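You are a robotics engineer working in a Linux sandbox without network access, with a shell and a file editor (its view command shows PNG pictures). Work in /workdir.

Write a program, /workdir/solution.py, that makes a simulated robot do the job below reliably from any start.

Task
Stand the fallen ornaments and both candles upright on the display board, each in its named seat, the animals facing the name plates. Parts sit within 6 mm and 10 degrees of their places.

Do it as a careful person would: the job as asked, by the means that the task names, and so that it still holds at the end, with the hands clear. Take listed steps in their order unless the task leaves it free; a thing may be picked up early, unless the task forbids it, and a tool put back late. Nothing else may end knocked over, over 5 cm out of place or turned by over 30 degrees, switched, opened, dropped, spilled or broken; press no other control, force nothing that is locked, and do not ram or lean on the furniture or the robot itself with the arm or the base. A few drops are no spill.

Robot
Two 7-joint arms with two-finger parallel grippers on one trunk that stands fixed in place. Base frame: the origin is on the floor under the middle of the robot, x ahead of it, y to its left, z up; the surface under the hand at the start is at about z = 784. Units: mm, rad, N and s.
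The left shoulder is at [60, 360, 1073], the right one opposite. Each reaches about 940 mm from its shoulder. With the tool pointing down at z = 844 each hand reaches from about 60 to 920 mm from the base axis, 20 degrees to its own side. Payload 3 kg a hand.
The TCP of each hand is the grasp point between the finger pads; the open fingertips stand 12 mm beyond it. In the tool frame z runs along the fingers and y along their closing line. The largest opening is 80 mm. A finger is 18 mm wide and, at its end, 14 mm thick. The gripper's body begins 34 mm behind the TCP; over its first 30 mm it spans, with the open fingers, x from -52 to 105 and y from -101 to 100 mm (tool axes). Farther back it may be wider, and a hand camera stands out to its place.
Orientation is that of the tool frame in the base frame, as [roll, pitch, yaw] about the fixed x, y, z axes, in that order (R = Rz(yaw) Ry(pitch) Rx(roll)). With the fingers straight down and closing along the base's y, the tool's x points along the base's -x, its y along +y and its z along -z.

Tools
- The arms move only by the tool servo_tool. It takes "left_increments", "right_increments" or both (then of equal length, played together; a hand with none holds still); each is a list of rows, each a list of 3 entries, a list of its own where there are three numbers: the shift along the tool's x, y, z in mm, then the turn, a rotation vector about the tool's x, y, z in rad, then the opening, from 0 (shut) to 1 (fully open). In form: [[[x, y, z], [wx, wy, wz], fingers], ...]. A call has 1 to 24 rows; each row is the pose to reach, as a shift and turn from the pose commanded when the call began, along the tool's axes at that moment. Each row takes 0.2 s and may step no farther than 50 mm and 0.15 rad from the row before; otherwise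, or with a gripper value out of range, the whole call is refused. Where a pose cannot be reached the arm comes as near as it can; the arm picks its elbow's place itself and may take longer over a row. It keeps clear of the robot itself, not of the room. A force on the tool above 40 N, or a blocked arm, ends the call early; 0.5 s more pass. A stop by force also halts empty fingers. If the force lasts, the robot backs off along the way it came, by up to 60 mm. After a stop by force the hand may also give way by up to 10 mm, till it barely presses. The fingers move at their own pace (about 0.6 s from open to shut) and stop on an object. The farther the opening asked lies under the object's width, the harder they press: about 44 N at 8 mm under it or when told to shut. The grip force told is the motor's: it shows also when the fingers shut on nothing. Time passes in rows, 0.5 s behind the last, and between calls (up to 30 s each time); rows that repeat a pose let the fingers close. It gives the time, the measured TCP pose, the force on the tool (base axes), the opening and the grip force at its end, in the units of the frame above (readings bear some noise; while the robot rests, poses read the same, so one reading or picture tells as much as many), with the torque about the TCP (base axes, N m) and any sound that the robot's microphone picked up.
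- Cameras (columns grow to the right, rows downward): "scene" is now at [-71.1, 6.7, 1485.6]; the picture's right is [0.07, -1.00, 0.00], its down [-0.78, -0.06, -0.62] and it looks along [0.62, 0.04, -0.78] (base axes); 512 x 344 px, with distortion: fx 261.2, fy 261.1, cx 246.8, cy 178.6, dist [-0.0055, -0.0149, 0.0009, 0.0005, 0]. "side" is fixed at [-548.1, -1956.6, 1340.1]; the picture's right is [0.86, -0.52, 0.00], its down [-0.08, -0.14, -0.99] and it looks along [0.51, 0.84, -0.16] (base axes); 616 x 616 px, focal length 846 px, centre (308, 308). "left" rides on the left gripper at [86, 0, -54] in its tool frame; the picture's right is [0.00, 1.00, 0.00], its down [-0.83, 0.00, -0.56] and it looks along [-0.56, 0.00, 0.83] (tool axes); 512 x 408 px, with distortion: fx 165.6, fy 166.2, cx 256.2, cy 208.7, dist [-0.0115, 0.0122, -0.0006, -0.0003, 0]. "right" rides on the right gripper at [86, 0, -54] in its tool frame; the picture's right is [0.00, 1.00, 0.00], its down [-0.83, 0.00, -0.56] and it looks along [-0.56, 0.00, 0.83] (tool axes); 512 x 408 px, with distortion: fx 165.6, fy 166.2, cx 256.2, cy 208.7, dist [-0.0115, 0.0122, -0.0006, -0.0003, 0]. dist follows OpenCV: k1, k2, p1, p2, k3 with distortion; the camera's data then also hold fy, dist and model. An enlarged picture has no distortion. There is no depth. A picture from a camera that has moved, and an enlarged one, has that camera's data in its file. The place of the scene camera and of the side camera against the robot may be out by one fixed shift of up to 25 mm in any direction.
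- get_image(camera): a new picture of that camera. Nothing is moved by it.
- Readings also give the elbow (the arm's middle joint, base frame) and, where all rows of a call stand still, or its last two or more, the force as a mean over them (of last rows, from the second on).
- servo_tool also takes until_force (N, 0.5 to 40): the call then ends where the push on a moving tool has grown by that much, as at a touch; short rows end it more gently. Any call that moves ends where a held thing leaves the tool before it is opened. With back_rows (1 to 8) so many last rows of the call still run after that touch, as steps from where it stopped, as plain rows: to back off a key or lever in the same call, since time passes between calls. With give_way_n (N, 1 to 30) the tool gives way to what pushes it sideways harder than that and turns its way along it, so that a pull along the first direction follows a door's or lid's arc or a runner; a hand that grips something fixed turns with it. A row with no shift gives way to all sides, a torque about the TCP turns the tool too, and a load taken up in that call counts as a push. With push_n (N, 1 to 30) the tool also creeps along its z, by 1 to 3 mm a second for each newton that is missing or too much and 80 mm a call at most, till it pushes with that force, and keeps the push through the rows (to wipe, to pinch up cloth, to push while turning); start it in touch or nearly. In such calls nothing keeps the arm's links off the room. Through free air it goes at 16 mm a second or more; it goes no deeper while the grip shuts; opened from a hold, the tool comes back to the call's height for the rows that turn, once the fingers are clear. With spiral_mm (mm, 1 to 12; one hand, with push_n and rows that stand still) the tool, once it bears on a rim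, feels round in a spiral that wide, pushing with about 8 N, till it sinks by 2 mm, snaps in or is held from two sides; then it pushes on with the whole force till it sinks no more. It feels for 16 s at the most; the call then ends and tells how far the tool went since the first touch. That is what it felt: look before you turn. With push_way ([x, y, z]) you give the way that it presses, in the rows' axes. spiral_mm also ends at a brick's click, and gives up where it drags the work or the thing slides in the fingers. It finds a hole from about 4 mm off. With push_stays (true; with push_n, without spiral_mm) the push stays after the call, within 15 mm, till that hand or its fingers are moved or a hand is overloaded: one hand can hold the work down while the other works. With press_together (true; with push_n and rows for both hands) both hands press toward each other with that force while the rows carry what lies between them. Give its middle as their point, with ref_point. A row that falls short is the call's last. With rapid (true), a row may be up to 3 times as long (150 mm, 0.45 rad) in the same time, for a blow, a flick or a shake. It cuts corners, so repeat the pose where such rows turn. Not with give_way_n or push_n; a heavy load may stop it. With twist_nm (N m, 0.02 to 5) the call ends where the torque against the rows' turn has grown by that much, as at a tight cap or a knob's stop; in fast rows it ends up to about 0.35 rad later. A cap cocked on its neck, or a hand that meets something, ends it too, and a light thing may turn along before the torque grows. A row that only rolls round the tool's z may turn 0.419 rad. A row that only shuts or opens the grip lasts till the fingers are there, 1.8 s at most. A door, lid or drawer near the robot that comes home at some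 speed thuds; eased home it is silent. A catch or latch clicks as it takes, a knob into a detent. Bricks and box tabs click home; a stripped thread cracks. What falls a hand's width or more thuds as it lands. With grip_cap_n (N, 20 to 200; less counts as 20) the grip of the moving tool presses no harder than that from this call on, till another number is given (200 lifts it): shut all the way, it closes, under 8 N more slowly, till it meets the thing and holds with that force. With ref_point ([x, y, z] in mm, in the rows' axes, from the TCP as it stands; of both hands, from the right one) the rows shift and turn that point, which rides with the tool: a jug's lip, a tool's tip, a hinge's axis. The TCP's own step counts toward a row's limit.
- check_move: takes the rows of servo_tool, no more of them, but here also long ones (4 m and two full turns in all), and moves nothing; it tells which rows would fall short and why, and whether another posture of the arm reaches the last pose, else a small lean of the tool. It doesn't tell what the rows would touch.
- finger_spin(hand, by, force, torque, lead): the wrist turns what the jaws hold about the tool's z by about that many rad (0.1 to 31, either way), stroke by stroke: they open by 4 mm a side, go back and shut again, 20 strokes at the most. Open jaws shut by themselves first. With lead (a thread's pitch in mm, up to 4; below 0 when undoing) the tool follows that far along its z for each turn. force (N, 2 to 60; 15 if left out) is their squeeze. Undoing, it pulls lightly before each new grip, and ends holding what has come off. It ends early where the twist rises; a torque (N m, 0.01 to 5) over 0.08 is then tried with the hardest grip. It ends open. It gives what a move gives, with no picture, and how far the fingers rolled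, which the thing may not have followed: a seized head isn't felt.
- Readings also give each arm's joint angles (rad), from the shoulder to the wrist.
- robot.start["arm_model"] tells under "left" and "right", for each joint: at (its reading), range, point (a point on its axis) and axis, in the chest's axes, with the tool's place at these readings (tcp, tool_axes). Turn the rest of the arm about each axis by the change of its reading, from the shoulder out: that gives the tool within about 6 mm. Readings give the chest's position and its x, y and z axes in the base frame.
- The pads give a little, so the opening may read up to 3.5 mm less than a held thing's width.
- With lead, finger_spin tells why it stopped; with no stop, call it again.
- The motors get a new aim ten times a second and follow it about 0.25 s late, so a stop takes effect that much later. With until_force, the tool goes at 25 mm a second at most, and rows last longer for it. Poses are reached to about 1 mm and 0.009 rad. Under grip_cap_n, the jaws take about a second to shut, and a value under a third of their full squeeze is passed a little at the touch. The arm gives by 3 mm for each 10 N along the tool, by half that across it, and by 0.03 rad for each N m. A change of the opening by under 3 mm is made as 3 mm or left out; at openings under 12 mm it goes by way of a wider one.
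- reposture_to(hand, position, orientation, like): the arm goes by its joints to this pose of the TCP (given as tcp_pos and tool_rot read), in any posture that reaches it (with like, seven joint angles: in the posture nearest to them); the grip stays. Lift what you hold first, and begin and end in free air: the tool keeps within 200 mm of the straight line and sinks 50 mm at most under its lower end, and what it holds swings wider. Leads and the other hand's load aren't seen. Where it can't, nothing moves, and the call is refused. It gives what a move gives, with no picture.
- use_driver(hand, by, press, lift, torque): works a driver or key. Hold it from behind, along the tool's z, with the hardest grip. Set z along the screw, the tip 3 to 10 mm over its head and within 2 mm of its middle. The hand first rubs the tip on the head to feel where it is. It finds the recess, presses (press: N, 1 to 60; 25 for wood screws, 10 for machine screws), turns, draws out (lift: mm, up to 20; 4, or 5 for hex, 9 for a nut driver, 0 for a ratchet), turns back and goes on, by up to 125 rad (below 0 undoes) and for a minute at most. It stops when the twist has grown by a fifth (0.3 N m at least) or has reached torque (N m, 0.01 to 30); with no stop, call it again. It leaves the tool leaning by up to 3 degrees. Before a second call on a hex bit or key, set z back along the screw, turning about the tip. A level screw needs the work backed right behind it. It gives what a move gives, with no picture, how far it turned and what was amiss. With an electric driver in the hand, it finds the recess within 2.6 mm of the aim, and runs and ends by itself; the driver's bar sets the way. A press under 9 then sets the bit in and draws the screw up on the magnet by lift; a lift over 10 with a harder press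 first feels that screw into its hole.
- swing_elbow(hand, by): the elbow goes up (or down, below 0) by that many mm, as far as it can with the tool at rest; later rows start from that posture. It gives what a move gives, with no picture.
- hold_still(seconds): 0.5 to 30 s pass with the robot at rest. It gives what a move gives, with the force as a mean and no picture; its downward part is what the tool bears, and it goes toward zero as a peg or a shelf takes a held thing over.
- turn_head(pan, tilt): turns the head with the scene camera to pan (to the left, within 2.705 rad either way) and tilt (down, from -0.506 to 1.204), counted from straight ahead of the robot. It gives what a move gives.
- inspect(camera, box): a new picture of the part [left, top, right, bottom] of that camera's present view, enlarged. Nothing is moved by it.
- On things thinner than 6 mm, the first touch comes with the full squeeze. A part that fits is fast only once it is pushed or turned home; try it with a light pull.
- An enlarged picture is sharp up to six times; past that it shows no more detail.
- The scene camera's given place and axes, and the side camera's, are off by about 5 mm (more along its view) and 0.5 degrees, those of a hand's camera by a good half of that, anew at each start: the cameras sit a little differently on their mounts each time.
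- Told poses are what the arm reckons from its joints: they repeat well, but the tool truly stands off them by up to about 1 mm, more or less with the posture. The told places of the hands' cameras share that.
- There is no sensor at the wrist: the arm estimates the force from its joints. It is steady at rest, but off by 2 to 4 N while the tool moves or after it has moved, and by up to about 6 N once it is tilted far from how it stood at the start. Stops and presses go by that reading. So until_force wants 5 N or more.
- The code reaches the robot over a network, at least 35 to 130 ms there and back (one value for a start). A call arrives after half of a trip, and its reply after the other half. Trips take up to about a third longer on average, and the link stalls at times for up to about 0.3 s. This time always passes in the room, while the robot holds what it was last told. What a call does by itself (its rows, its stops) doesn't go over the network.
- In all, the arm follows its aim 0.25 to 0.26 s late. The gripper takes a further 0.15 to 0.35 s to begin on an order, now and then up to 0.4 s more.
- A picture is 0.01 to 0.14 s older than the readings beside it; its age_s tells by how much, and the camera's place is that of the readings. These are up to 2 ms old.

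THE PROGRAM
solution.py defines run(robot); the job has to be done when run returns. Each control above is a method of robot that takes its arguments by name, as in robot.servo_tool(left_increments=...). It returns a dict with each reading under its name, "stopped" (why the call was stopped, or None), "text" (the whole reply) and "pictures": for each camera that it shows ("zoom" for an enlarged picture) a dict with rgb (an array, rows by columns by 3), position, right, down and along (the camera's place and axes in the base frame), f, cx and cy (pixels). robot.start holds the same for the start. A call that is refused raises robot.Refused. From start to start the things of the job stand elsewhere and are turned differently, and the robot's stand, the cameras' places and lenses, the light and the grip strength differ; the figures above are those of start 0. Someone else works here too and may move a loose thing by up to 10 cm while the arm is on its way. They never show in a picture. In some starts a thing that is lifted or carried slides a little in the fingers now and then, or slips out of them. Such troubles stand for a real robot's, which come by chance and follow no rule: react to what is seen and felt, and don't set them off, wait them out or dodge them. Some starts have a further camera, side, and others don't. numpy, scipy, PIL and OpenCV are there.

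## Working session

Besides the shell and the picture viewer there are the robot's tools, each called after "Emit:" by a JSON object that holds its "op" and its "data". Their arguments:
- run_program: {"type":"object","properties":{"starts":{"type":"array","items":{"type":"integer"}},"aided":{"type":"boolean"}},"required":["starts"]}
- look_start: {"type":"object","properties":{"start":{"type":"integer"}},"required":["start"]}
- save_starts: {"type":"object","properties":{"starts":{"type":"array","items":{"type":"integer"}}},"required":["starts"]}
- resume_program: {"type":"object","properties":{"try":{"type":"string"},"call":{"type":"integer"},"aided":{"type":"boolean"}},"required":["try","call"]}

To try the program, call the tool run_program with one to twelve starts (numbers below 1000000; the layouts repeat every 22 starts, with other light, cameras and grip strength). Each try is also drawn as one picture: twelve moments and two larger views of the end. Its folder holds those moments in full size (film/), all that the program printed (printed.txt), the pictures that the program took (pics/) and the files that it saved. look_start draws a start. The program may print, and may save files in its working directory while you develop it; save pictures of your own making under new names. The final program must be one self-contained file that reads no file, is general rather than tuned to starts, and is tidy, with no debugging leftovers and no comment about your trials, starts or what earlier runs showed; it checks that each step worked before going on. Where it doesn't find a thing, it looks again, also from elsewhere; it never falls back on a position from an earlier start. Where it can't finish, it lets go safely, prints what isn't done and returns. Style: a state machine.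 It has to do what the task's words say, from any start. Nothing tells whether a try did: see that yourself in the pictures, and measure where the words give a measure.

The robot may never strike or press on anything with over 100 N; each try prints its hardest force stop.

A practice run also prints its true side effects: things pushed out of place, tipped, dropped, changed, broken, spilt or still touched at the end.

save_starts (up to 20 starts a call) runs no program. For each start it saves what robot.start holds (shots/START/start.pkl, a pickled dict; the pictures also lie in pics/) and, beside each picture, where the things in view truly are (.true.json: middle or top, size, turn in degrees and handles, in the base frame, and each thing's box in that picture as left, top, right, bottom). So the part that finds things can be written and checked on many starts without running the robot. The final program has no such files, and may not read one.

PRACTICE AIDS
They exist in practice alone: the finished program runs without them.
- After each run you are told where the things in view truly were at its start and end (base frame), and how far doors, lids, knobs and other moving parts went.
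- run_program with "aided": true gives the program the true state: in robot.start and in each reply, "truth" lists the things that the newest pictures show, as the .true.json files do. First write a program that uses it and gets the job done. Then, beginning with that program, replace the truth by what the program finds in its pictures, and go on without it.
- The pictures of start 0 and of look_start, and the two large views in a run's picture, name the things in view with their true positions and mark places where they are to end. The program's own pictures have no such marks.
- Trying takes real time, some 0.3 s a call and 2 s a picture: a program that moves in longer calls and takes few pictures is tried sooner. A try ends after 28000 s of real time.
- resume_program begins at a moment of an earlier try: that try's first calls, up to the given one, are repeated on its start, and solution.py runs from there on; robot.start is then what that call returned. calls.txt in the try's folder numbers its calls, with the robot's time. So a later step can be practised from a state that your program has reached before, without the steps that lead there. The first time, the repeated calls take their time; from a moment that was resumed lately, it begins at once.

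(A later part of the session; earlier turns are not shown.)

```bash
cd /workdir; ls runs | tail -30; for k in 0 1 2 3 4 5 12 18; do echo "== $k"; grep -n "load pot\|plan pot\|TROUBLE\|DROP" runs/036_start$k/log.txt | tr -s ' ' | cut -c1-200; done
```

```text
033_start120
033_start121
033_start122
033_start124
033_start125
033_start127
033_start128
033_start129
033_start131
034_start113
034_start125
034_start34
034_start35
034_start36
034_start37
034_start38
034_start39
034_start40
034_start41
034_start42
034_start43
035_start40
036_start0
036_start1
036_start12
036_start18
036_start2
036_start3
036_start4
036_start5
== 0
8: plan pot right pass cost 13.4 [ 652. -255. 834. -180. 16. 166.] at [-19. 0. 34.] lean 100 w 63
14: load pot [31, 32] [0.51 0.91] moved [ 0.5 -0.4 0.2 0.3 -1. 0.6] err[-103.5 66.8 -60.2] tilt 83/84 yaw -13/-104.0 w 63.6 0.3s
16: plan pot right place cost 1.9 [322. -43. 834. 180. 15. -59.] None
19: load pot [34, 35] [0.58 0.78] moved [ 0.4 -0.1 -0.1 0.2 0.6 -0.6] err[ 25. -122.4 -59.1] tilt 85/85 yaw 116/31.0 w 63.6 3.0s
20: load pot [36, 37] [0.57 0.84] moved [ 0.3 0.8 -0.4 -0.1 0.4 -0.1] err[ 23.6 -123. -59.1] tilt 84/85 yaw 122/30.0 w 63.6 2.6s
24: load pot [38, 39] [0.6 0.83] moved [-0.5 -0.3 -0. -0.2 0.2 -0.1] err[ 22.9 -121.6 -61.4] tilt 84/84 yaw 121/30.0 w 63.6 0.2s
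31: plan pot left pass cost 13.2 [ 319. -38. 836. -177. -23. 120.] at [-19. 0. 34.] lean 120 w 63
39: load pot [49, 50] [0.62 0.84] moved [-3.1 -0.5 0.4 -1. 1.3 -0.5] err[ 24.1 -123.5 -63.7] tilt 83/84 yaw 106/30.0 w 64.0 3.5s
41: plan pot left pass_on cost 4.7 [385. 23. 999. -1. -81. 91.] at [19. -0. 64.] lean 80 w 71
43: load pot [51, 52] [0.7 0.76] moved [ 2.8 0.4 -0.6 1. -1.8 0.6] err[ 40.2 0.2 -132.3] tilt 21/21 yaw -90/-179.0 w 64.0 3.5s
44: load pot [53, 54] [0.71 0.7 ] moved [ 0.7 -0.1 -0.5 0. -0.9 0. ] err[ 40.6 2. -133.5] tilt 22/22 yaw -90/-179.0 w 64.0 0.3s
48: plan pot right place cost 2.5 [ 529. -350. 859. 180. -80. 90.] None
51: load pot [56, 57] [0.62 0.81] moved [-0.1 -0.4 -1.2 0. 0.1 0.8] err[ 38.7 -49.2 -123.5] tilt 1/1 yaw -90/180.0 w 69.8 0.3s
52: load pot [58, 59] [0.57 0.85] moved [-0.3 0.3 0. -0. -0.1 -0.1] err[ 41.2 -49.3 -123.1] tilt 0/0 yaw -90/-180.0 w 69.8 4.3s
56: load pot [60, 61] [0.54 0.83] moved [ 0.5 0.2 -0.2 0.1 0.7 0.3] err[ 40.5 -48.9 -123.1] tilt 1/0 yaw -90/180.0 w 69.8 3.3s
== 1
8: plan pot left pass cost 9.3 [ 683. -161. 835. 178. 36. 165.] at [-19. 0. 64.] lean 120 w 72
15: TROUBLE the pot slipped out of the left hand
21: plan pot left pass cost 9.3 [ 690. -157. 835. 178. 36. 163.] at [-19. 0. 64.] lean 120 w 72
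27: load pot [37, 38] [0.36 0.55] moved [-0.5 0.6 1.1 1.1 -2.3 -0.1] err[-100.3 71. -60.7] tilt 81/85 yaw -23/-106.0 w 70.9 1.3s
29: plan pot left pass_on cost 4.7 [385. 18. 971. -2. 81. -91.] at [19. -0. 64.] lean 80 w 71
31: load pot [39, 40] [0.65 0.55] moved [-1.4 0.1 4.3 -2.9 3.2 0.1] err[ 40.9 3.7 -131.8] tilt 22/22 yaw -88/-179.0 w 69.8 3.6s
32: load pot [41, 42] [0.61 0.45] moved [-2.9 0.2 -2.2 0.5 4.1 -0.4] err[ 40.8 8.4 -130. ] tilt 26/23 yaw -89/-179.0 w 69.8 2.7s
36: plan pot right place cost 2.6 [ 528. -249. 857. 180. -80. 90.] None
39: load pot [44, 45] [0.55 0.82] moved [-0.8 0.6 -4.1 0.8 -3.3 -0.3] err[ 42.1 -56.6 -120.9] tilt 3/3 yaw -90/180.0 w 69.5 4.5s
40: load pot [46, 47] [0.53 0.83] moved [ 0.2 0. 0.2 -0.2 -0. -0.2] err[ 42.5 -49.4 -122.8] tilt 1/1 yaw -90/179.0 w 69.5 4.0s
44: load pot [48, 49] [0.56 0.82] moved [ 2.1 -0.5 0.2 -0.5 0.7 -1. ] err[ 40.1 -48.9 -121.4] tilt 1/0 yaw -91/179.0 w 69.5 3.4s
== 2
8: plan pot left pass cost 12.8 [ 653. -155. 833. 178. 16. 166.] at [-19. 0. 34.] lean 100 w 63
14: load pot [32, 33] [0. 0.62] moved [-3. -0.2 -5.5 3.2 15.7 1.2] err[-118.1 68.4 -10.7] tilt 100/105 yaw 176/-103.0 w 63.7 1.4s
16: plan pot left pass_on cost 4.7 [386. 20. 956. -9. 82. -97.] at [19. -0. 64.] lean 80 w 71
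18: load pot [34, 35] [0.63 0.46] moved [-3.4 0. 0.6 -2.8 26.3 0.1] err[ 34.4 53.9 -122.8] tilt 44/45 yaw -90/-178.0 w 63.4 5.6s
20: plan pot left pass_on cost 5.2 [385. 21. 999. -1. 69. -91.] at [19. -0. 64.] lean 80 w 71
22: load pot [36, 37] [0.56 0.47] moved [-1.3 -0. -0.5 0.8 0.7 0.7] err[ 36.2 24. -131.1] tilt 32/31 yaw -90/-180.0 w 63.4 2.5s
23: load pot [38, 39] [0.68 0.4 ] moved [ 0.7 0.9 0. -1.7 -0.1 -1.1] err[ 38.6 24. -131.3] tilt 32/31 yaw -90/-180.0 w 63.4 2.3s
27: plan pot right place cost 2.6 [ 528. -249. 858. -180. -80. 90.] None
30: load pot [41, 42] [0.54 0.8 ] moved [ 3. -0.5 -2.5 0.5 -3.7 0.1] err[ 40.3 -57.5 -117.6] tilt 4/4 yaw -90/-180.0 w 69.3 4.1s
31: load pot [43, 44] [0.58 0.82] moved [-0.8 0. -0.1 -0.1 -0.2 0.1] err[ 40.1 -50.4 -121.9] tilt 1/1 yaw -90/180.0 w 69.3 3.6s
35: load pot [45, 46] [0.5 0.81] moved [-0.4 -0.2 0.2 -0.6 0.8 -0.9] err[ 39.8 -48.9 -122.2] tilt 1/0 yaw -91/179.0 w 69.3 3.8s
== 3
8: plan pot left pass cost 9.3 [ 683. -159. 835. 178. 35. 166.] at [-19. 0. 64.] lean 120 w 72
14: load pot [31, 32] [0.47 0.55] moved [-0.6 2.5 0.3 -1.2 -0.5 -1.6] err[-102.3 69.7 -60.2] tilt 83/84 yaw -14/-104.0 w 70.8 1.4s
16: plan pot left pass_on cost 4.7 [384. 18. 971. 11. 80. -79.] at [19. -0. 64.] lean 80 w 71
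18: load pot [33, 34] [0.56 0.59] moved [ 0.2 -2.6 2.1 0.7 0.1 1.8] err[ 46.2 -2.4 -129.8] tilt 20/20 yaw -89/-180.0 w 70.2 3.1s
19: load pot [35, 36] [0.77 0.49] moved [-0. 0.7 -1. 0.3 1. -0.5] err[ 46.1 -0.5 -130.6] tilt 21/20 yaw -90/-180.0 w 70.2 2.6s
23: plan pot right place cost 2.6 [ 530. -249. 859. 180. -80. 90.] None
26: load pot [38, 39] [0.56 0.73] moved [-0.7 0.6 -1.9 1.4 -0.1 0.2] err[ 41.2 -47.9 -123.4] tilt 0/0 yaw -89/-179.0 w 69.9 4.4s
27: load pot [40, 41] [0.58 0.84] moved [ 0.9 -0.1 -0.4 0. -0. -0.4] err[ 41.6 -49.7 -122.2] tilt 0/1 yaw -90/180.0 w 69.9 3.4s
31: load pot [42, 43] [0.5 0.81] moved [ 0.8 -0.5 0.1 -0.5 0.6 -0.8] err[ 40.6 -48.8 -121.7] tilt 1/0 yaw -90/180.0 w 69.9 3.3s
== 4
8: plan pot left pass cost 12.8 [ 653. -153. 832. 179. 16. 167.] at [-19. 0. 34.] lean 100 w 63
14: load pot [31, 32] [0. 0.64] moved [-4.2 0.2 -4. 0.8 18.7 0.2] err[-116.8 71. -12.6] tilt 102/105 yaw 167/-104.0 w 63.3 2.0s
16: plan pot left pass_on cost 4.7 [385. 21. 955. -1. 81. -91.] at [19. -0. 64.] lean 80 w 71
18: load pot [33, 34] [0.59 0.49] moved [-4.5 -0.4 -1.6 -0.7 28.5 0.6] err[ 39.6 61.2 -119.5] tilt 48/48 yaw -89/-180.0 w 63.1 5.0s
20: plan pot left pass_on cost 5.7 [385. 21. 999. -1. 66. -91.] at [19. -0. 64.] lean 80 w 71
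22: load pot [35, 36] [0.62 0.49] moved [-0.7 0.4 -0.1 -0.3 1.8 0.5] err[ 40.8 30.1 -129.6] tilt 35/34 yaw -89/180.0 w 63.1 3.0s
23: load pot [37, 38] [0.41 0.45] moved [-1.2 0.3 0.3 0.4 -0. -1. ] err[ 40.1 30.6 -128.5] tilt 35/34 yaw -90/180.0 w 63.1 5.6s
27: plan pot right place cost 2.6 [ 530. -249. 858. -180. -80. 90.] None
30: load pot [40, 41] [0.59 0.74] moved [-0.3 0.8 -0.4 0.3 -0.8 0.3] err[ 41.3 -50.2 -123.2] tilt 1/1 yaw -90/180.0 w 69.5 3.7s
31: load pot [42, 43] [0.59 0.74] moved [-0.8 0. -0.1 -0.2 -0.1 -0.2] err[ 41.1 -48.7 -123.3] tilt 0/0 yaw -90/179.0 w 69.5 3.1s
35: load pot [44, 45] [0.6 0.83] moved [ 2.3 -0.3 -0.3 -0.3 0.9 -0.7] err[ 42. -47.4 -121.8] tilt 1/0 yaw -90/-180.0 w 69.5 0.3s
== 5
8: plan pot left pass cost 9.3 [ 682. -161. 836. 178. 36. 166.] at [-19. 0. 64.] lean 120 w 72
14: load pot [30, 31] [0.54 0.57] moved [ 0.4 0.4 -0.4 0.1 -0.9 0.2] err[-102.8 68. -60.5] tilt 83/83 yaw -14/-104.0 w 71.0 1.8s
16: plan pot left pass_on cost 4.7 [385. 17. 972. -1. 80. -91.] at [19. -0. 64.] lean 80 w 71
18: load pot [32, 33] [0.54 0.58] moved [ 0.4 -0.2 -0.8 0.3 -1.3 0.1] err[ 40.9 -4.6 -132.5] tilt 18/19 yaw -90/180.0 w 71.0 2.8s
19: load pot [34, 35] [0.82 0.53] moved [-0.2 0.3 -0.5 0.2 1. -0.3] err[ 40.8 -4. -132.3] tilt 20/19 yaw -91/180.0 w 71.0 2.0s
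23: plan pot right place cost 2.6 [ 529. -249. 859. -180. -80. 90.] None
26: load pot [37, 38] [0.57 0.77] moved [-0.1 -1.1 -1.9 0.9 -0.7 0.5] err[ 40.4 -48.9 -123.8] tilt 1/1 yaw -89/-179.0 w 69.9 4.2s
27: load pot [39, 40] [0.58 0.81] moved [-0. -0.4 -0.5 -0.1 0.1 -0.5] err[ 40.8 -49.5 -123.2] tilt 1/1 yaw -90/180.0 w 69.9 3.8s
31: load pot [41, 42] [0.51 0.79] moved [-0.2 0.2 0.2 -0.3 0.3 0. ] err[ 39.8 -48.5 -123.2] tilt 0/0 yaw -90/180.0 w 69.9 3.9s
== 12
8: plan pot right pass cost 13.7 [ 652. -304. 834. -180. 16. 166.] at [-19. 0. 34.] lean 100 w 63
14: load pot [31, 32] [0.57 0.63] moved [ 0.8 -0.3 -0.6 -0.4 -0.7 0.5] err[-113.2 70.3 -29.4] tilt 83/99 yaw -8/-104.0 w 63.7 1.8s
16: plan pot right place cost 1.9 [ 321. -11. 833. -179. 15. -59.] None
19: load pot [34, 35] [0.78 0.68] moved [-4.7 1.3 2.4 2. 9.2 1.9] err[ 23.7 -130.3 -40.1] tilt 93/94 yaw -39/28.0 w 62.9 1.3s
20: load pot [36, 37] [0.73 0.69] moved [-0.9 -0.2 -0.4 -0. 2.9 -0. ] err[ 24.8 -125.1 -53.7] tilt 87/87 yaw 115/30.0 w 62.9 0.2s
21: load pot [38, 39] [0.71 0.7 ] moved [-0.3 -0.3 -0.7 0.3 2.1 0.2] err[ 24.9 -123.7 -54.2] tilt 86/86 yaw 118/30.0 w 62.9 3.4s
25: load pot [40, 41] [0.71 0.64] moved [-0. -0.2 0.1 0.1 -0.6 -0.3] err[ 24.2 -121.2 -60.9] tilt 84/84 yaw 118/31.0 w 62.9 2.4s
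32: plan pot left pass cost 13.2 [320. -11. 834. 180. -36. 121.] at [-19. 0. 34.] lean 120 w 63
38: load pot [57, 58] [0.68 0.62] moved [ -0.2 -0.5 -1.7 -0.7 -15.4 0.8] err[ 32.5 -136.5 -21.8] tilt 101/103 yaw -53/30.0 w 63.8 2.5s
40: plan pot left pass_on cost 6.8 [385. 23. 961. 3. -72. 87.] at [19. -0. 64.] lean 80 w 71
42: load pot [59, 60] [0.46 0.62] moved [ 0.6 0.5 -3.9 -1.3 -1.2 1.3] err[ 39.7 33.6 -131.7] tilt 29/35 yaw -90/-179.0 w 63.8 4.5s
43: load pot [61, 62] [0.7 0.57] moved [ 6. 0.2 2.7 2.3 -6.9 -0.5] err[ 39.8 33.2 -126.6] tilt 36/35 yaw -89/-179.0 w 63.8 2.1s
47: plan pot right place cost 2.5 [ 529. -399. 858. 180. -80. 90.] None
50: load pot [64, 65] [0.58 0.75] moved [-0.7 -0.2 -2.2 0.3 -5.4 0.3] err[ 40. -60.2 -119.3] tilt 5/6 yaw -90/180.0 w 69.7 3.5s
51: load pot [66, 67] [0.59 0.83] moved [ 0.9 0.2 0.2 -0.1 -0.3 0.1] err[ 40.4 -49.4 -123.1] tilt 0/1 yaw -90/179.0 w 69.7 4.9s
55: load pot [68, 69] [0.52 0.81] moved [ 0.1 0.1 -0.2 -0.2 0.5 -0.2] err[ 40.1 -48.6 -122.7] tilt 1/0 yaw -90/179.0 w 69.7 4.4s
== 18
8: plan pot left pass cost 12.9 [ 653. -205. 833. 179. 16. 167.] at [-19. 0. 34.] lean 100 w 63
14: load pot [31, 32] [0. 0.67] moved [-0.2 0.1 -8. -2.2 2.6 -1.6] err[-116.6 70.2 -7.8] tilt 86/105 yaw 22/-103.0 w 63.4 1.8s
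16: plan pot left pass_on cost 4.6 [385. 17. 954. 55. 88. -36.] at [19. -0. 64.] lean 80 w 71
18: load pot [33, 34] [0.24 0.7 ] moved [ 3.1 2.4 -5.6 0.3 4.5 -2.4] err[ 35.6 24.1 -140. ] tilt 16/25 yaw -90/-178.0 w 63.1 3.1s
19: load pot [35, 36] [0.34 0.58] moved [ 0.8 -0.7 0.5 0.8 -1. -0.1] err[ 35.1 23.6 -139.2] tilt 15/26 yaw -91/-178.0 w 63.1 3.6s
23: plan pot right place cost 2.5 [ 529. -301. 860. 180. -80. 90.] None
26: load pot [38, 39] [0.47 0.44] moved [ 1.5 2.6 12.3 -5.2 -29.1 8.9] err[ 38.5 -25.2 -145.4] tilt 30/6 yaw -92/-179.0 w 68.4 6.8s
28: load pot [40, 41] [0.15 0.73] moved [ 4.7 0.5 -4.6 -0.3 -23.2 -0.1] err[ 39.5 -42.6 -144. ] tilt 53/6 yaw -94/-179.0 w 68.4 6.9s
30: plan pot right place cost 1.5 [ 319. -65. 860. 179. -80. -119.] None
38: load pot [46, 47] [0.39 0.65] moved [ 0.2 -0.6 -1.1 0.2 -9. -2. ] err[ 1.5 75.9 -135.7] tilt 62/6 yaw 52/-29.0 w 68.4 2.7s
40: TROUBLE the pot met something on its way down
53: load pot [48, 49] [0.32 0.69] moved [ 8.8 2. -0.1 -3.3 -2.7 4.4] err[ 3.6 79.2 -115.8] tilt 65/8 yaw 55/-30.0 w 70.3 6.0s
55: plan pot right place cost 1.3 [ 319. -230. 846. -178. -80. -91.] None
64: TROUBLE stopped (right hand): the force on the tool passed its limit at 43 N (the readings are from after the stop); the commanded pose is now the measured one
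77: load pot [50, 51] [0.29 0.72] moved [-0.4 -1.5 -6.6 4.7 -2. 5.3] err[ 8.4 86.8 -105.9] tilt 67/9 yaw 68/-30.0 w 71.5 8.0s
79: plan pot right place cost 5.6 [ 317. -238. 846. 170. -80. -79.] None
91: load pot [56, 57] [0.39 0.73] moved [-1. 0.7 -0.2 -1.8 -3.6 -2.5] err[ -37.4 79.8 -106.1] tilt 70/8 yaw 91/0.0 w 71.5 3.2s
92: load pot [58, 59] [0.43 0.71] moved [-0.3 -0.1 1.1 -1. 0.8 -1.4] err[ -34.9 72.2 -112.1] tilt 67/7 yaw 93/2.0 w 71.5 3.8s
93: load pot [60, 61] [0.49 0.68] moved [-1.2 0.2 1.3 -1.1 2.2 -0.3] err[ -32.8 69.3 -115.3] tilt 65/8 yaw 96/3.0 w 71.5 3.6s
98: load pot [62, 63] [0.46 0.66] moved [-3.3 -1.5 -4.4 -2.1 2.3 -5.9] err[ -34.4 67.3 -123. ] tilt 64/7 yaw 85/4.0 w 71.5 3.9s
100: TROUBLE the pot is not where it was
```

```bash
cd /workdir; cat src/90_job.py; cat dev/sag.py
```

```text
# --------------------------------------------------------- the state machine

MOST_TROUBLES, MOST_PICKS, MOST_REPLANS = 60, 18, 4
LAY_AFTER, ABANDON_AFTER = 4, 8       # troubles with one load
WAYS_TO_SEAT, LAY, CLEAR, SHIFT = ("seat", "stand", "pass"), ("lay",), ("clear",), ("shift",)


class Job:
    """Each state is a method that does one step, checks it and returns the next state."""

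    def __init__(self, robot):
        self.cell = Cell(robot)
        self.aligned = False
        self.thing = self.purposes = self.views = self.reach = None
        self.replans = self.troubles = self.load_troubles = 0

    @property
    def holder(self):
        return next((hand for hand in self.cell.hands.values() if hand.load), None)

    def run(self):
        state = self.align
        while state:
            try:
                state = state()
            except Trouble as trouble:
                print(f"{state.__name__}: {trouble}")
                self.troubles += 1
                self.load_troubles += 1
                if self.thing:
                    self.thing.setbacks += 1
                state = self.recover if self.troubles < MOST_TROUBLES else self.finish

    def align(self):
        align_cameras(self.cell)
        self.aligned = True
        return self.survey

    def survey(self):
        self.thing = None
        survey(self.cell)
        return self.choose

    def hindering(self, things, due):
        """Those of the things that leave too little room for the work on the due ones, the worst first."""
        def room(thing):
            if thing.shape.leafy:
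                return ball_gaps(thing.balls[None], self.cell.room_wanted(due))[0] / AMPLE_POT_ROOM
            return ball_gaps(thing.balls[None], self.cell.room_wanted(due, 110, 70))[0] / FINGER_ROOM

        return sorted((thing for thing in things if thing not in due and room(thing) < 1), key=room)

    def agenda(self):
        """What to try next, the best first: things, each with the purposes to pick it up for.

        A round says how often a thing may have been moved for a purpose that does not end in its seat.
        A thing that has left its seat to make way goes back when the others are done.
        """
        able = [thing for thing in sorted(self.cell.placed(), key=lambda thing: thing.setbacks // 4)
                if thing.setbacks < MOST_SETBACKS and thing.picks.total() < MOST_PICKS]
        small, pots = ([thing for thing in able if thing.shape.leafy == leafy and not thing.seat] for leafy in (False, True))
        due = [thing for thing in small if not thing.made_way] or small
        crowding_pots = [pot for pot in pots if any(ball_gaps(thing.balls[None], pot.balls)[0] < POT_ROOM for thing in due)]
        rounds = ((crowding_pots, SHIFT, 1), (due, WAYS_TO_SEAT, 2), (self.hindering(pots, due), SHIFT, 3),
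                  (due, LAY, 1), (due, SHIFT, 1), (due, CLEAR, 1), (self.hindering(able, due), CLEAR, 2),
                  (due, WAYS_TO_SEAT, 5), (due, LAY, 5), (due, SHIFT, 3), (due, CLEAR, 3),
                  (small, WAYS_TO_SEAT, 5), (pots, WAYS_TO_SEAT, 5), (pots, SHIFT, 3), (pots, LAY, 5), (pots, CLEAR, 4))
        tries = [(thing, tuple(one for one in purposes if one in ("seat", "pass") or thing.picks[one] < most))
                 for things, purposes, most in rounds for thing in things]
        return [(thing, purposes) for thing, purposes in dict.fromkeys(tries) if purposes]

    def choose(self):
        looks = {}
        for self.thing, self.purposes in self.agenda():
            self.views = looks[self.thing] = looks.get(self.thing) or examine(self.cell, self.thing)
            if not self.thing.seat and check_seat(self.cell, self.thing, self.views):
                return self.survey
            self.reach, self.replans = plan_pick(self.cell, self.thing, self.purposes), 0
            if self.reach:
                return self.pick
        lost = [thing for thing in self.cell.things if thing.pose is None and thing.setbacks < MOST_SETBACKS]
        return self.survey if lost else self.finish

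    def count_replan(self):
        self.replans += 1
        if self.replans > MOST_REPLANS:
            self.replans = 0
            raise Trouble(f"no plan for the {self.thing.name} holds")

    def pick(self):
        if not pick_up(self.thing, self.reach, self.views):
            self.count_replan()
            self.reach = plan_pick(self.cell, self.thing, self.purposes)
            return self.pick if self.reach else self.choose
        self.purposes, self.load_troubles = (self.reach.purpose,), 0
        return self.shift if self.reach.purpose == "shift" else self.lift

    def shift(self):
        shift_aside(self.holder)
        return self.recover

    def lift(self):
        self.holder.withdraw()
        has_sagged(self.holder)
        return self.route

    def route(self):
        """Plans where the held thing goes next, as it now sits in the fingers."""
        hand, thing = self.holder, self.thing
        suited = [purpose for purpose in ("seat", *self.purposes, *WAYS_TO_SEAT)
                  if purpose != "shift" and np.isfinite(purpose_cost(thing.shape, hand.grasp, purpose))]
        only_lay = self.purposes == CLEAR or self.load_troubles >= LAY_AFTER
        for purpose in LAY if only_lay else dict.fromkeys((*suited, "seat", "lay")):
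            self.reach = plan_onward(hand, thing, hand.grasp, purpose, thing.picked_at)
            if self.reach:
                return self.pass_on if purpose == "pass" else self.place
        return self.abandon

    def pass_on(self):
        if hand_over(self.reach):
            self.purposes = ("stand",)
        else:
            self.count_replan()
        self.holder.other.park()
        return self.route

    def place(self):
        self.views = set_down(self.reach)
        if self.views:
            return self.verify
        self.count_replan()
        self.holder.other.park()
        return self.lift

    def verify(self):
        cell, thing = self.cell, self.thing
        locate(cell, thing, self.views)
        if self.reach.seat:
            if not check_seat(cell, thing, self.views):
                raise Trouble(f"the {thing.name} does not stand in its seat")
            print(f"the {thing.name} stands in its seat")
        return self.survey

    def abandon(self):
        """Lowers the held thing straight down until it bears on something, and lets go."""
        hand = self.holder
        hand.feel(shifted(hand.tool, Z * (TABLE_HEIGHT - 5 - self.thing.shape.lowest(hand.load_pose))))
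        self.thing.pose = hand.load_pose
        let_go(hand)
        raise Trouble(f"there was no way on for the {self.thing.name}")

    def recover(self):
        """Frees the hands, and goes on with what one of them holds or else with a new look round."""
        for hand in self.cell.hands.values():
            if hand.lost_load:
                hand.load = hand.grasp = None
            if not hand.load and hand.fingers == 0:
                hand.open(max(hand.width + 12, 30))
        for hand in sorted(self.cell.hands.values(), key=lambda hand: hand.load is not None) if self.cell.board is not None else ():
            hand.withdraw()
        if not self.holder:
            return self.survey if self.aligned else self.align
        self.holder.other.park()
        return self.lift if self.load_troubles < ABANDON_AFTER else self.abandon

    def finish(self):
        """Lets go, takes the hands clear and tells what is not done."""
        steps = [self.abandon] * bool(self.holder)
        steps += [self.cell.park_hands, *(hand.park for hand in self.cell.hands.values())] * self.aligned
        for step in steps:
            try:
                step()
            except Trouble as trouble:
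                print(f"finish: {trouble}")
        undone = [thing.name for thing in self.cell.things if not thing.seat]
        print("Not done: " + ", ".join(undone) if undone else "All things stand in their seats.")


def run(robot):
    Job(robot).run()

# ---- experiment: only the pot, with a weak or a low grip
import os
START=int(os.getcwd().split('start')[-1].split('_')[0])
_survey=survey
def survey(cell):
    _survey(cell)
    for t in cell.things:
        if not t.shape.leafy: t.setbacks=MOST_SETBACKS
_grip2=grip
def grip(hand,thing,grasp,frame):
    global GRIP_N
    GRIP_N=(26,20,22,20)[START%4] if grasp.lean>85 else 40
    _grip2(hand,thing,grasp,frame)
if START%2==0:
    SHAPES['pot'].grips=[(*g,False) for g in pot_grips((34,),range(90,121,10))+pot_grips((34,44,54,64),(60,70,80))]
```

```bash
cd /workdir; cat src/80_skills.py
```

```text
# ------------------------------------------------------------------ handling

RIM_HEIGHT = 4.7
RIM_SEARCH = ((0, 0), (0, 0), (2.5, 0), (-2.5, 0), (0, 2), (0, -2), (0, 0))


def grip(hand, thing, grasp, frame):
    """Shuts the fingers on the thing at this pose, and checks by their opening that they hold it as meant."""
    width = hand.shut()
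    least = 0.55 * min(thing.shape.least_width, grasp.width) if grasp.rough else grasp.width - 9
    if not least < width < min(grasp.width + 6, grasp.opening - 3):
        raise Trouble(f"the {hand.name} hand met {width:.0f} mm in place of the {thing.name}'s {grasp.width:.0f} mm")
    off = apply(inverse(frame @ grasp.tool), hand.tool[:3, 3]) * (1, 0, 1)
    hand.load, hand.grasp = thing, Grasp(grasp.tool @ pose(None, off), grasp.width)


def close_in(hand, thing, goal):
    if hand.line(backed(goal, 45), 10, PULL_N) or hand.feel(goal) > 4:
        raise Trouble(f"the {hand.name} hand met something on its way to the {thing.name}")


def pick_up(thing, reach, views):
    """Grips the thing. Returns False, without touching it, if a last look calls for another plan."""
    hand, grasp, shape = reach.hand, reach.grasp, thing.shape
    cell = hand.cell
    hand.other.park()
    hand.open(grasp.opening)
    reach.enter()
    views.insert(0, zoom_on(cell.cameras[hand.name], shape, thing.pose))
    locate(cell, thing, views)
    place = nearest(shape.variants(thing.pose), reach.place)
    goal = place @ grasp.tool
    if departs(goal, reach.goal, 8, 8) or clearance(pick_obstacles(cell, thing), approaches(goal[None]), grasp.opening)[0] < 0:
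        return False
    thing.failed_grips.append(goal)
    close_in(hand, thing, goal)
    grip(hand, thing, grasp, place)
    thing.failed_grips.pop()
    thing.made_way = thing.seat is not None
    thing.pose, thing.seat, thing.picked_at = None, None, place
    thing.picks[reach.purpose] += 1
    return True


def measure_load(hand, helper):
    """Sees how the held thing sits in the fingers, with the hand's own camera and one that looks from the side."""
    shape = hand.load.shape
    views = [zoom_on(camera, shape, hand.load_pose) for camera in (helper, hand.cell.cameras[hand.name])]
    squared = shape.folds > 1 and not shape.leafy and hand.width < hand.grasp.width + 1.5
    frame = fit_held(shape, hand.load_pose, backed(hand.tool, -PAD_MIDDLE), views, hand.cell.screens(), squared)
    hand.grasp = Grasp(inverse(frame) @ hand.tool, hand.grasp.width)
    return views


def has_sagged(hand):
    """Looks whether a pot has turned in the fingers under its own weight, which swings its flowers far."""
    before = hand.grasp
    if hand.load.shape.leafy:
        measure_load(hand, hand.cell.cameras["scene"])
    return departs(hand.grasp.tool, before.tool, 12, 8)


def hand_over(gives):
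    """Passes the held thing to the other hand. Returns False if it has moved in the fingers too far for this plan."""
    giver, taker, grasp = gives.hand, gives.takes.hand, gives.takes.grasp
    thing, planned = giver.load, giver.grasp
    giver.travel(gives.joints[-1], gives.goal)
    if has_sagged(giver):
        return False
    taker.open(grasp.opening)
    gives.takes.enter()
    measure_load(giver, giver.cell.cameras[taker.name])
    goal = giver.load_pose @ grasp.tool
    if departs(giver.grasp.tool, planned.tool, 12, 15) or passing_gap(giver.grasp, grasp, inverse(giver.tool) @ goal) < 1:
        return False
    close_in(taker, thing, goal)
    grip(taker, thing, grasp, giver.load_pose)
    let_go(giver)
    taker.check({"stopped": None})
    return True


def let_go(hand):
    """Opens the fingers and draws the hand back along them."""
    opening = hand.grasp.opening
    hand.load = hand.grasp = None
    hand.open(opening)
    hand.line(backed(hand.tool, APPROACH), 6, PULL_N)


def post_watch(holder, goal):
    """Brings the other hand's camera to watch a setting down; if there is no room, the head's has to do."""
    reach = plan_watch(holder, goal)
    if reach:
        reach.hand.open(OPENING)
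        reach.enter()
    return holder.cell.cameras[reach.hand.name if reach else "scene"]


def lower(hand, goal):
    """Feels down to the goal and a little beyond. Returns how far above it the held thing came to bear."""
    hand.settle(shifted(goal, Z * (POCKET_DEPTH + 4)))
    hand.feel(shifted(goal, -Z * 7), 2)
    return hand.tool[2, 3] - goal[2, 3]


def set_down(reach):
    """Sets the held thing on the reach's place and returns the views of it there.

    Returns None, still holding it, if it or the board has moved too far for this plan.
    """
    hand, thing, place, seat = reach.hand, reach.hand.load, reach.place, reach.seat
    cell = hand.cell
    hand.other.park()
    reach.enter()
    watcher = post_watch(hand, reach.goal)
    if not board_stays(cell, overview(cell)):
        return None
    for attempt, aside in enumerate(RIM_SEARCH):
        for height in (HOVER, 16, 13)[bool(attempt):]:
            if hand.line(shifted(place @ hand.grasp.tool, Z * height), 6, PULL_N):
                raise Trouble(f"the {thing.name} met something on its way down")
            believed = hand.load_pose
            measure_load(hand, watcher)
            goal = place @ hand.grasp.tool
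            if departs(goal, reach.goal, 15, 15) or clearance(cell.obstacles(hand), descents(goal[None]), hand.grasp.opening)[0] < 0:
                return None
            if height < HOVER and not departs(believed, hand.load_pose, 1.2, 2):
                break
        height = lower(hand, shifted(goal, (*aside, 0)))
        measure_load(hand, watcher)
        if not seat or (height < RIM_HEIGHT and (sits_in(cell, seat, hand.load_pose) or attempt == len(RIM_SEARCH) - 1)):
            thing.pose = hand.load_pose
            let_go(hand)
            return [zoom_on(camera, thing.shape, thing.pose) for camera in (watcher, cell.cameras[hand.name])]
        hand.line(shifted(hand.tool, Z * 8), 4, PULL_N)
    raise Trouble(f"the {thing.name} does not go into its seat")


def shift_aside(hand):
    """Lifts the gripped thing a little and lays it down farther from the others."""
    thing, start = hand.load, hand.tool
    reach = plan_shifting(hand, thing, hand.grasp, thing.picked_at)
    if reach:
        shift = (reach.place - thing.picked_at)[:3, 3]
        hand.line(shifted(start, Z * 12 + shift * (0.5, 0, 0)), 4, PULL_N)
        hand.line(shifted(start, Z * 12 + shift), 5, PULL_N)
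        hand.feel(shifted(hand.tool, Z * (start[2, 3] - hand.tool[2, 3])), 2)
    thing.pose = shifted(thing.picked_at, (hand.tool - start)[:3, 3] * (1, 1, 0))
    let_go(hand)


def sits_in(cell, seat, frame):
    """Whether a thing at this pose stands in the seat: in place, facing the right way, with no foot on the rim."""
    off = inverse(nearest(seat.poses(cell.board), frame)) @ frame
    feet = apply(off, border(np.zeros(3), seat.half - 4, seat.round)[0])
    return not departs(off, np.eye(4), 5, 180 if seat.round else 8) and is_upright(off) and feet[:, 2].max() < RIM_HEIGHT


def check_seat(cell, thing, views):
    """Measures whether the thing stands in a free seat of its name, and notes that seat."""
    shape, screens, thing.seat = thing.shape, cell.screens(thing), None
    for seat in cell.free_seats(thing) if is_upright(thing.pose) else ():
        off = (seat.poses(cell.board)[0] - thing.pose)[:3, 3]
        if np.linalg.norm(off) < 12:
            free = fit(shape, thing.pose, views, SEATED_PLAY, screens)
            flush = fit(shape, shifted(levelled(thing.pose), Z * off[2]), views, FLUSH_PLAY, screens)
            on_rim = mean_agreement(shape, free, views, screens) > mean_agreement(shape, flush, views, screens) + 0.05
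            thing.pose = free if on_rim else flush
            thing.seat = seat if sits_in(cell, seat, thing.pose) else None
    return thing.seat is not None
```

```bash
cd /workdir; tools/lg 036_start18 8 42 230
```

```text
 plan pot left pass cost 12.9 [ 653. -205. 833. 179. 16. 167.] at [-19. 0. 34.] lean 100 w 63
pick pot call 57 view 30 t 83 real 127
 locate pot [30, 29, 28] [0.88 0.74 0.45] moved [1.21 1.01] err[-102.5 67.9 -61.6] tilt 84/84 yaw -6/-104.0
 grip off [ 0.9 -0. 0.1 0.1 -0.1 0.1] force [0.3, 0.1, 0.7]
 grip 63.6 62.9 22.6 [0.3, -1.0, 0.5]
lift pot call 67 view 31 t 104 real 141
 load pot [31, 32] [0. 0.67] moved [-0.2 0.1 -8. -2.2 2.6 -1.6] err[-116.6 70.2 -7.8] tilt 86/105 yaw 22/-103.0 w 63.4 1.8s
route pot call 72 view 33 t 111 real 157
 plan pot left pass_on cost 4.6 [385. 17. 954. 55. 88. -36.] at [19. -0. 64.] lean 80 w 71
pass_on pot call 72 view 33 t 111 real 160
 load pot [33, 34] [0.24 0.7 ] moved [ 3.1 2.4 -5.6 0.3 4.5 -2.4] err[ 35.6 24.1 -140. ] tilt 16/25 yaw -90/-178.0 w 63.1 3.1s
 load pot [35, 36] [0.34 0.58] moved [ 0.8 -0.7 0.5 0.8 -1. -0.1] err[ 35.1 23.6 -139.2] tilt 15/26 yaw -91/-178.0 w 63.1 3.6s
 grip off [ 0.8 -0. -1.7 -0.2 0.7 -0.2] force [-4.1, -1.9, 0.6]
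 grip 68.4 71.1 24.9 [-6.8, -1.6, 1.5]
route pot call 90 view 37 t 152 real 220
 plan pot right place cost 2.5 [ 529. -301. 860. 180. -80. 90.] None
place pot call 90 view 37 t 152 real 220
 watch (np.float64(6.7), array([161., 298., 70.])) 0.6s
 load pot [38, 39] [0.47 0.44] moved [ 1.5 2.6 12.3 -5.2 -29.1 8.9] err[ 38.5 -25.2 -145.4] tilt 30/6 yaw -92/-179.0 w 68.4 6.8s
lift pot call 102 view 40 t 178 real 260
 load pot [40, 41] [0.15 0.73] moved [ 4.7 0.5 -4.6 -0.3 -23.2 -0.1] err[ 39.5 -42.6 -144. ] tilt 53/6 yaw -94/-179.0 w 68.4 6.9s
route pot call 104 view 42 t 178 real 269
 plan pot right place cost 1.5 [ 319. -65. 860. 179. -80. -119.] None
place pot call 104 view 42 t 178 real 271
 watch (np.float64(7.7), array([-280., 102., 128.])) 0.5s
 board [42] [ 0.16 -0.31 -0. -0. 0. -0.01] 0.48
 board [43, 44, 45] [ 0.33 1.23 -0. -0. 0. -0.97] 0.07
 board [43, 44, 45] [ 0.25 0.25 0. 0. -0. 0.27] 0.7
 board [43, 44, 45] [ 2.14 0.96 0. -0. -0. 0.47] 0.7
 board [43, 44, 45] [ 1.67 4.73 -0. -0. 0. -0.1 ] 0.06
 load pot [46, 47] [0.39 0.65] moved [ 0.2 -0.6 -1.1 0.2 -9. -2. ] err[ 1.5 75.9 -135.7] tilt 62/6 yaw 52/-29.0 w 68.4 2.7s
 TROUBLE the pot met something on its way down
recover pot call 119 view 48 t 214 real 326
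```

```bash
cd /workdir; cat src/50_camera.py
```

```text
# ------------------------------------------------------------------- cameras

# A tone is (brightness against the picture's median, redness, blueness), all logarithmic: mean and spread.
TABLE_TONE = np.array([0, 0.01, -0.11])
COLOURS = {
    "ochre": ((-0.3, 0.27, -0.75), (0.5, 0.08, 0.18)), "brown": ((-0.9, 0.43, -0.45), (0.4, 0.09, 0.13)),
    "gold": ((-0.1, 0.25, -0.68), (0.6, 0.12, 0.22)), "orange": ((-0.1, 0.76, -0.85), (0.5, 0.17, 0.2)),
    "green": ((-0.3, -0.42, -0.23), (0.45, 0.09, 0.09)), "slate": ((-0.35, -0.09, 0.05), (0.4, 0.045, 0.05)),
    "black": ((-1.3, -0.02, -0.02), (0.3, 0.07, 0.07)), "white": ((0.4, -0.04, -0.01), (0.45, 0.035, 0.04)),
    "grey": ((-0.4, -0.05, -0.01), (0.4, 0.035, 0.04)), "leaf": ((-0.7, -0.35, -0.6), (0.6, 0.2, 0.3)),
    "pale": ((0.5, 0.01, -0.1), (0.4, 0.06, 0.12)), "blossom": ((-0.3, 0.7, 0.6), (0.8, 0.35, 0.3))}
OUTWARD_MIXES = {"gold": (0, -1, 2), "pale": (0, 1, -2), "band": (1, 0, 0), "foot": (-1, -1, 0)}
SURROUNDINGS = (
    ((0, 0.01, -0.1), (0.45, 0.035, 0.045)),      # table and tray
    ((-0.2, 0.22, -0.18), (0.4, 0.08, 0.07)),     # wood
    ((-0.4, -0.2, -0.12), (0.4, 0.06, 0.05)),     # felt
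    ((0.5, 0.08, -0.32), (0.4, 0.05, 0.08)),      # name plates
    ((0, 0, -0.2), (1.5, 0.8, 0.8)))              # anything else


def camera_frame(picture):
    axes = np.array([picture["right"], picture["down"], picture["along"]]).T
    return pose(Rotation.from_matrix(axes).as_matrix(), picture["position"])


class View:
    """An undistorted picture, with the parts of the robot that stood in its way."""

    def __init__(self, camera, picture, boxes, balls):
        self.camera, self.boxes, self.balls = camera, Boxes(boxes), balls
        self.told = camera_frame(picture)
        self.focal, self.middle = picture["f"], np.array([picture["cx"], picture["cy"]]) - 0.5
        self.size = np.array(picture["rgb"].shape[1::-1])
        red, green, blue = np.log(cv2.GaussianBlur(picture["rgb"].astype(np.float32), (0, 0), 0.8) + 10).transpose(2, 0, 1)
        self.tones = np.dstack([(red + green + blue) / 3, red - green, blue - green])
        self.tints = {}

    def tint(self, colour):
        """The chance that each pixel shows this colour and not the surroundings."""
        def likelihood(mean, spread):
            return np.exp(-0.5 * (((tones - mean) / spread) ** 2).sum(2)) / np.prod(spread)

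        if colour not in self.tints:
            tones = cv2.resize(self.tones, None, fx=0.5, fy=0.5, interpolation=cv2.INTER_AREA) - self.camera.cast
            tones[..., 0] -= np.median(tones[..., 0])
            tones = np.maximum(tones, (-1.4, -0.7, -0.9))
            own = likelihood(*COLOURS[colour])
            chance = own / (own + sum(likelihood(*other) for other in SURROUNDINGS))
            self.tints[colour] = cv2.resize(chance.astype(np.float32), tuple(self.size))
        return self.tints[colour]

    @property
    def frame(self):
        return self.told @ self.camera.error

    @property
    def eye(self):
        return self.frame[:3, 3]

    @property
    def distance(self):
        """About how far off the table is in the middle of the picture."""
        return (self.eye[2] - TABLE_HEIGHT - 20) / max(-self.frame[2, 2], 0.4)

    def pixels(self, points):
        seen = apply(inverse(self.frame), points.reshape(-1, 3))
        pixels = seen[:, :2] / np.maximum(seen[:, 2:], 1e-3) * self.focal + self.middle
        return pixels.reshape(points.shape[:-1] + (2,))

    def inside(self, points):
        pixels = self.pixels(points)
        return ((pixels > 1) & (pixels < self.size - 2)).all(-1)

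    def sample(self, image, points):
        """The image's values at a grid of points (rows, columns, 3)."""
        pixels = np.clip(self.pixels(points), -9, 9999).astype(np.float32)
        return cv2.remap(image, pixels[..., 0], pixels[..., 1], cv2.INTER_LINEAR, borderMode=cv2.BORDER_REPLICATE)

    def sees(self, points, screens=()):
        """Which points are in the picture and hidden neither by the robot nor by the given balls."""
        flat, eye = points.reshape(-1, 3), self.eye
        hidden = screened(eye, flat, np.vstack([self.balls, *screens])) | self.boxes.cut(eye, flat, 1.5)
        return (self.inside(flat) & ~hidden).reshape(points.shape[:-1])

    def edges(self, points, normals, reach, mixes):
        """How far along each normal the nearest clear edge lies, and how clear it is (0 to 1).

        Only a rise of a point's mix of the tones counts; where the mix is all zero, any change does.
        """
        pixel = np.linalg.norm(points - self.eye, axis=1).mean() / self.focal
        step = max(0.2, pixel / 2)
        count = math.ceil(reach / step) + 4
        offsets = np.arange(-count, count + 1) * step
        rays = points[:, None] + normals[:, None] * offsets[:, None]
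        slopes = ndimage.gaussian_filter1d(self.sample(self.tones, rays), 2, axis=1, order=1) * 5
        strength = np.where(mixes.any(1)[:, None], np.maximum(np.einsum("nsk,nk->ns", slopes, mixes), 0),
                            np.linalg.norm(slopes * (1, 2.5, 2), axis=2))
        best = (strength * np.exp(-0.5 * (offsets / reach) ** 2))[:, 4:-4].argmax(1) + 4
        before, peak, after = (strength[np.arange(len(points)), best + k] for k in (-1, 0, 1))
        found = offsets[best] + step * np.clip(0.5 * (before - after) / np.minimum(before - 2 * peak + after, -1e-9), -1, 1)
        usable = self.inside(rays[:, [0, -1]]).all(1) & (np.abs(found) < reach)
        return found, np.minimum(peak / 0.15, 1) * usable


class Camera:
    """The head's camera or a hand's, with the error of its mount as far as that is known."""

    def __init__(self, cell, name):
        self.cell, self.name, self.hand = cell, name, cell.hands.get(name)
        self.error, self.cast, self.anchor = np.eye(4), np.zeros(3), None
        self.adopt(cell.robot.start["pictures"][name])

    def adopt(self, picture):
        self.mount = inverse(self.hand.tool) @ camera_frame(picture) if self.hand else camera_frame(picture)
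        self.focal, self.middle = picture["f"], np.array([picture["cx"], picture["cy"]])
        self.size = np.array(picture["rgb"].shape[1::-1])

    @property
    def frame(self):
        return (self.hand.tool @ self.mount if self.hand else self.mount) @ self.error

    def look(self, balls=None):
        """An enlarged picture of the given balls, or the whole picture."""
        low, high = np.zeros(2), self.size
        if balls is not None:
            balls = move_balls(inverse(self.frame), np.array(balls, float).reshape(-1, 4))
            rim = (balls[:, None, :3] + balls[:, None, 3:] * np.vstack([np.eye(3), -np.eye(3)])).reshape(-1, 3)
            pixels = np.clip(rim[:, :2] / np.maximum(rim[:, 2:], 5) * self.focal + self.middle, 0, self.size)
            half = self.size * max(1 / 12, (np.ptp(pixels, axis=0) / self.size).max() / 2)
            middle = np.clip((pixels.min(0) + pixels.max(0)) / 2, half, self.size - half)
            low, high = middle - half, middle + half
        reply = self.cell.call("inspect", camera=self.name, box=[int(round(edge)) for edge in (*low, *high)])
        boxes, balls = [], []
        for hand in self.cell.hands.values():
            gripper = Gripper.at(hand.width)
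            boxes += (gripper.in_view if hand is self.hand else gripper.boxes).moved(hand.tool)
            balls += hand.solid(gripper=False)[1]
        return View(self, reply["pictures"]["zoom"], boxes, np.vstack(balls))


def sensitivity(frame, points, normals):
    """How far each point moves along its normal for a small twist in the given frame."""
    normals = normals @ frame[:3, :3]
    return np.hstack([normals, np.cross(apply(inverse(frame), points), normals)])


def robust(offsets, clearness, reach, worth):
    """Weights for the edges of one picture, which together count as so many independent ones."""
    weights = clearness / (1 + (offsets / (0.35 * reach)) ** 2)
    return np.sqrt(weights * min(1.0, worth / max(weights.sum(), 1e-9)))
```

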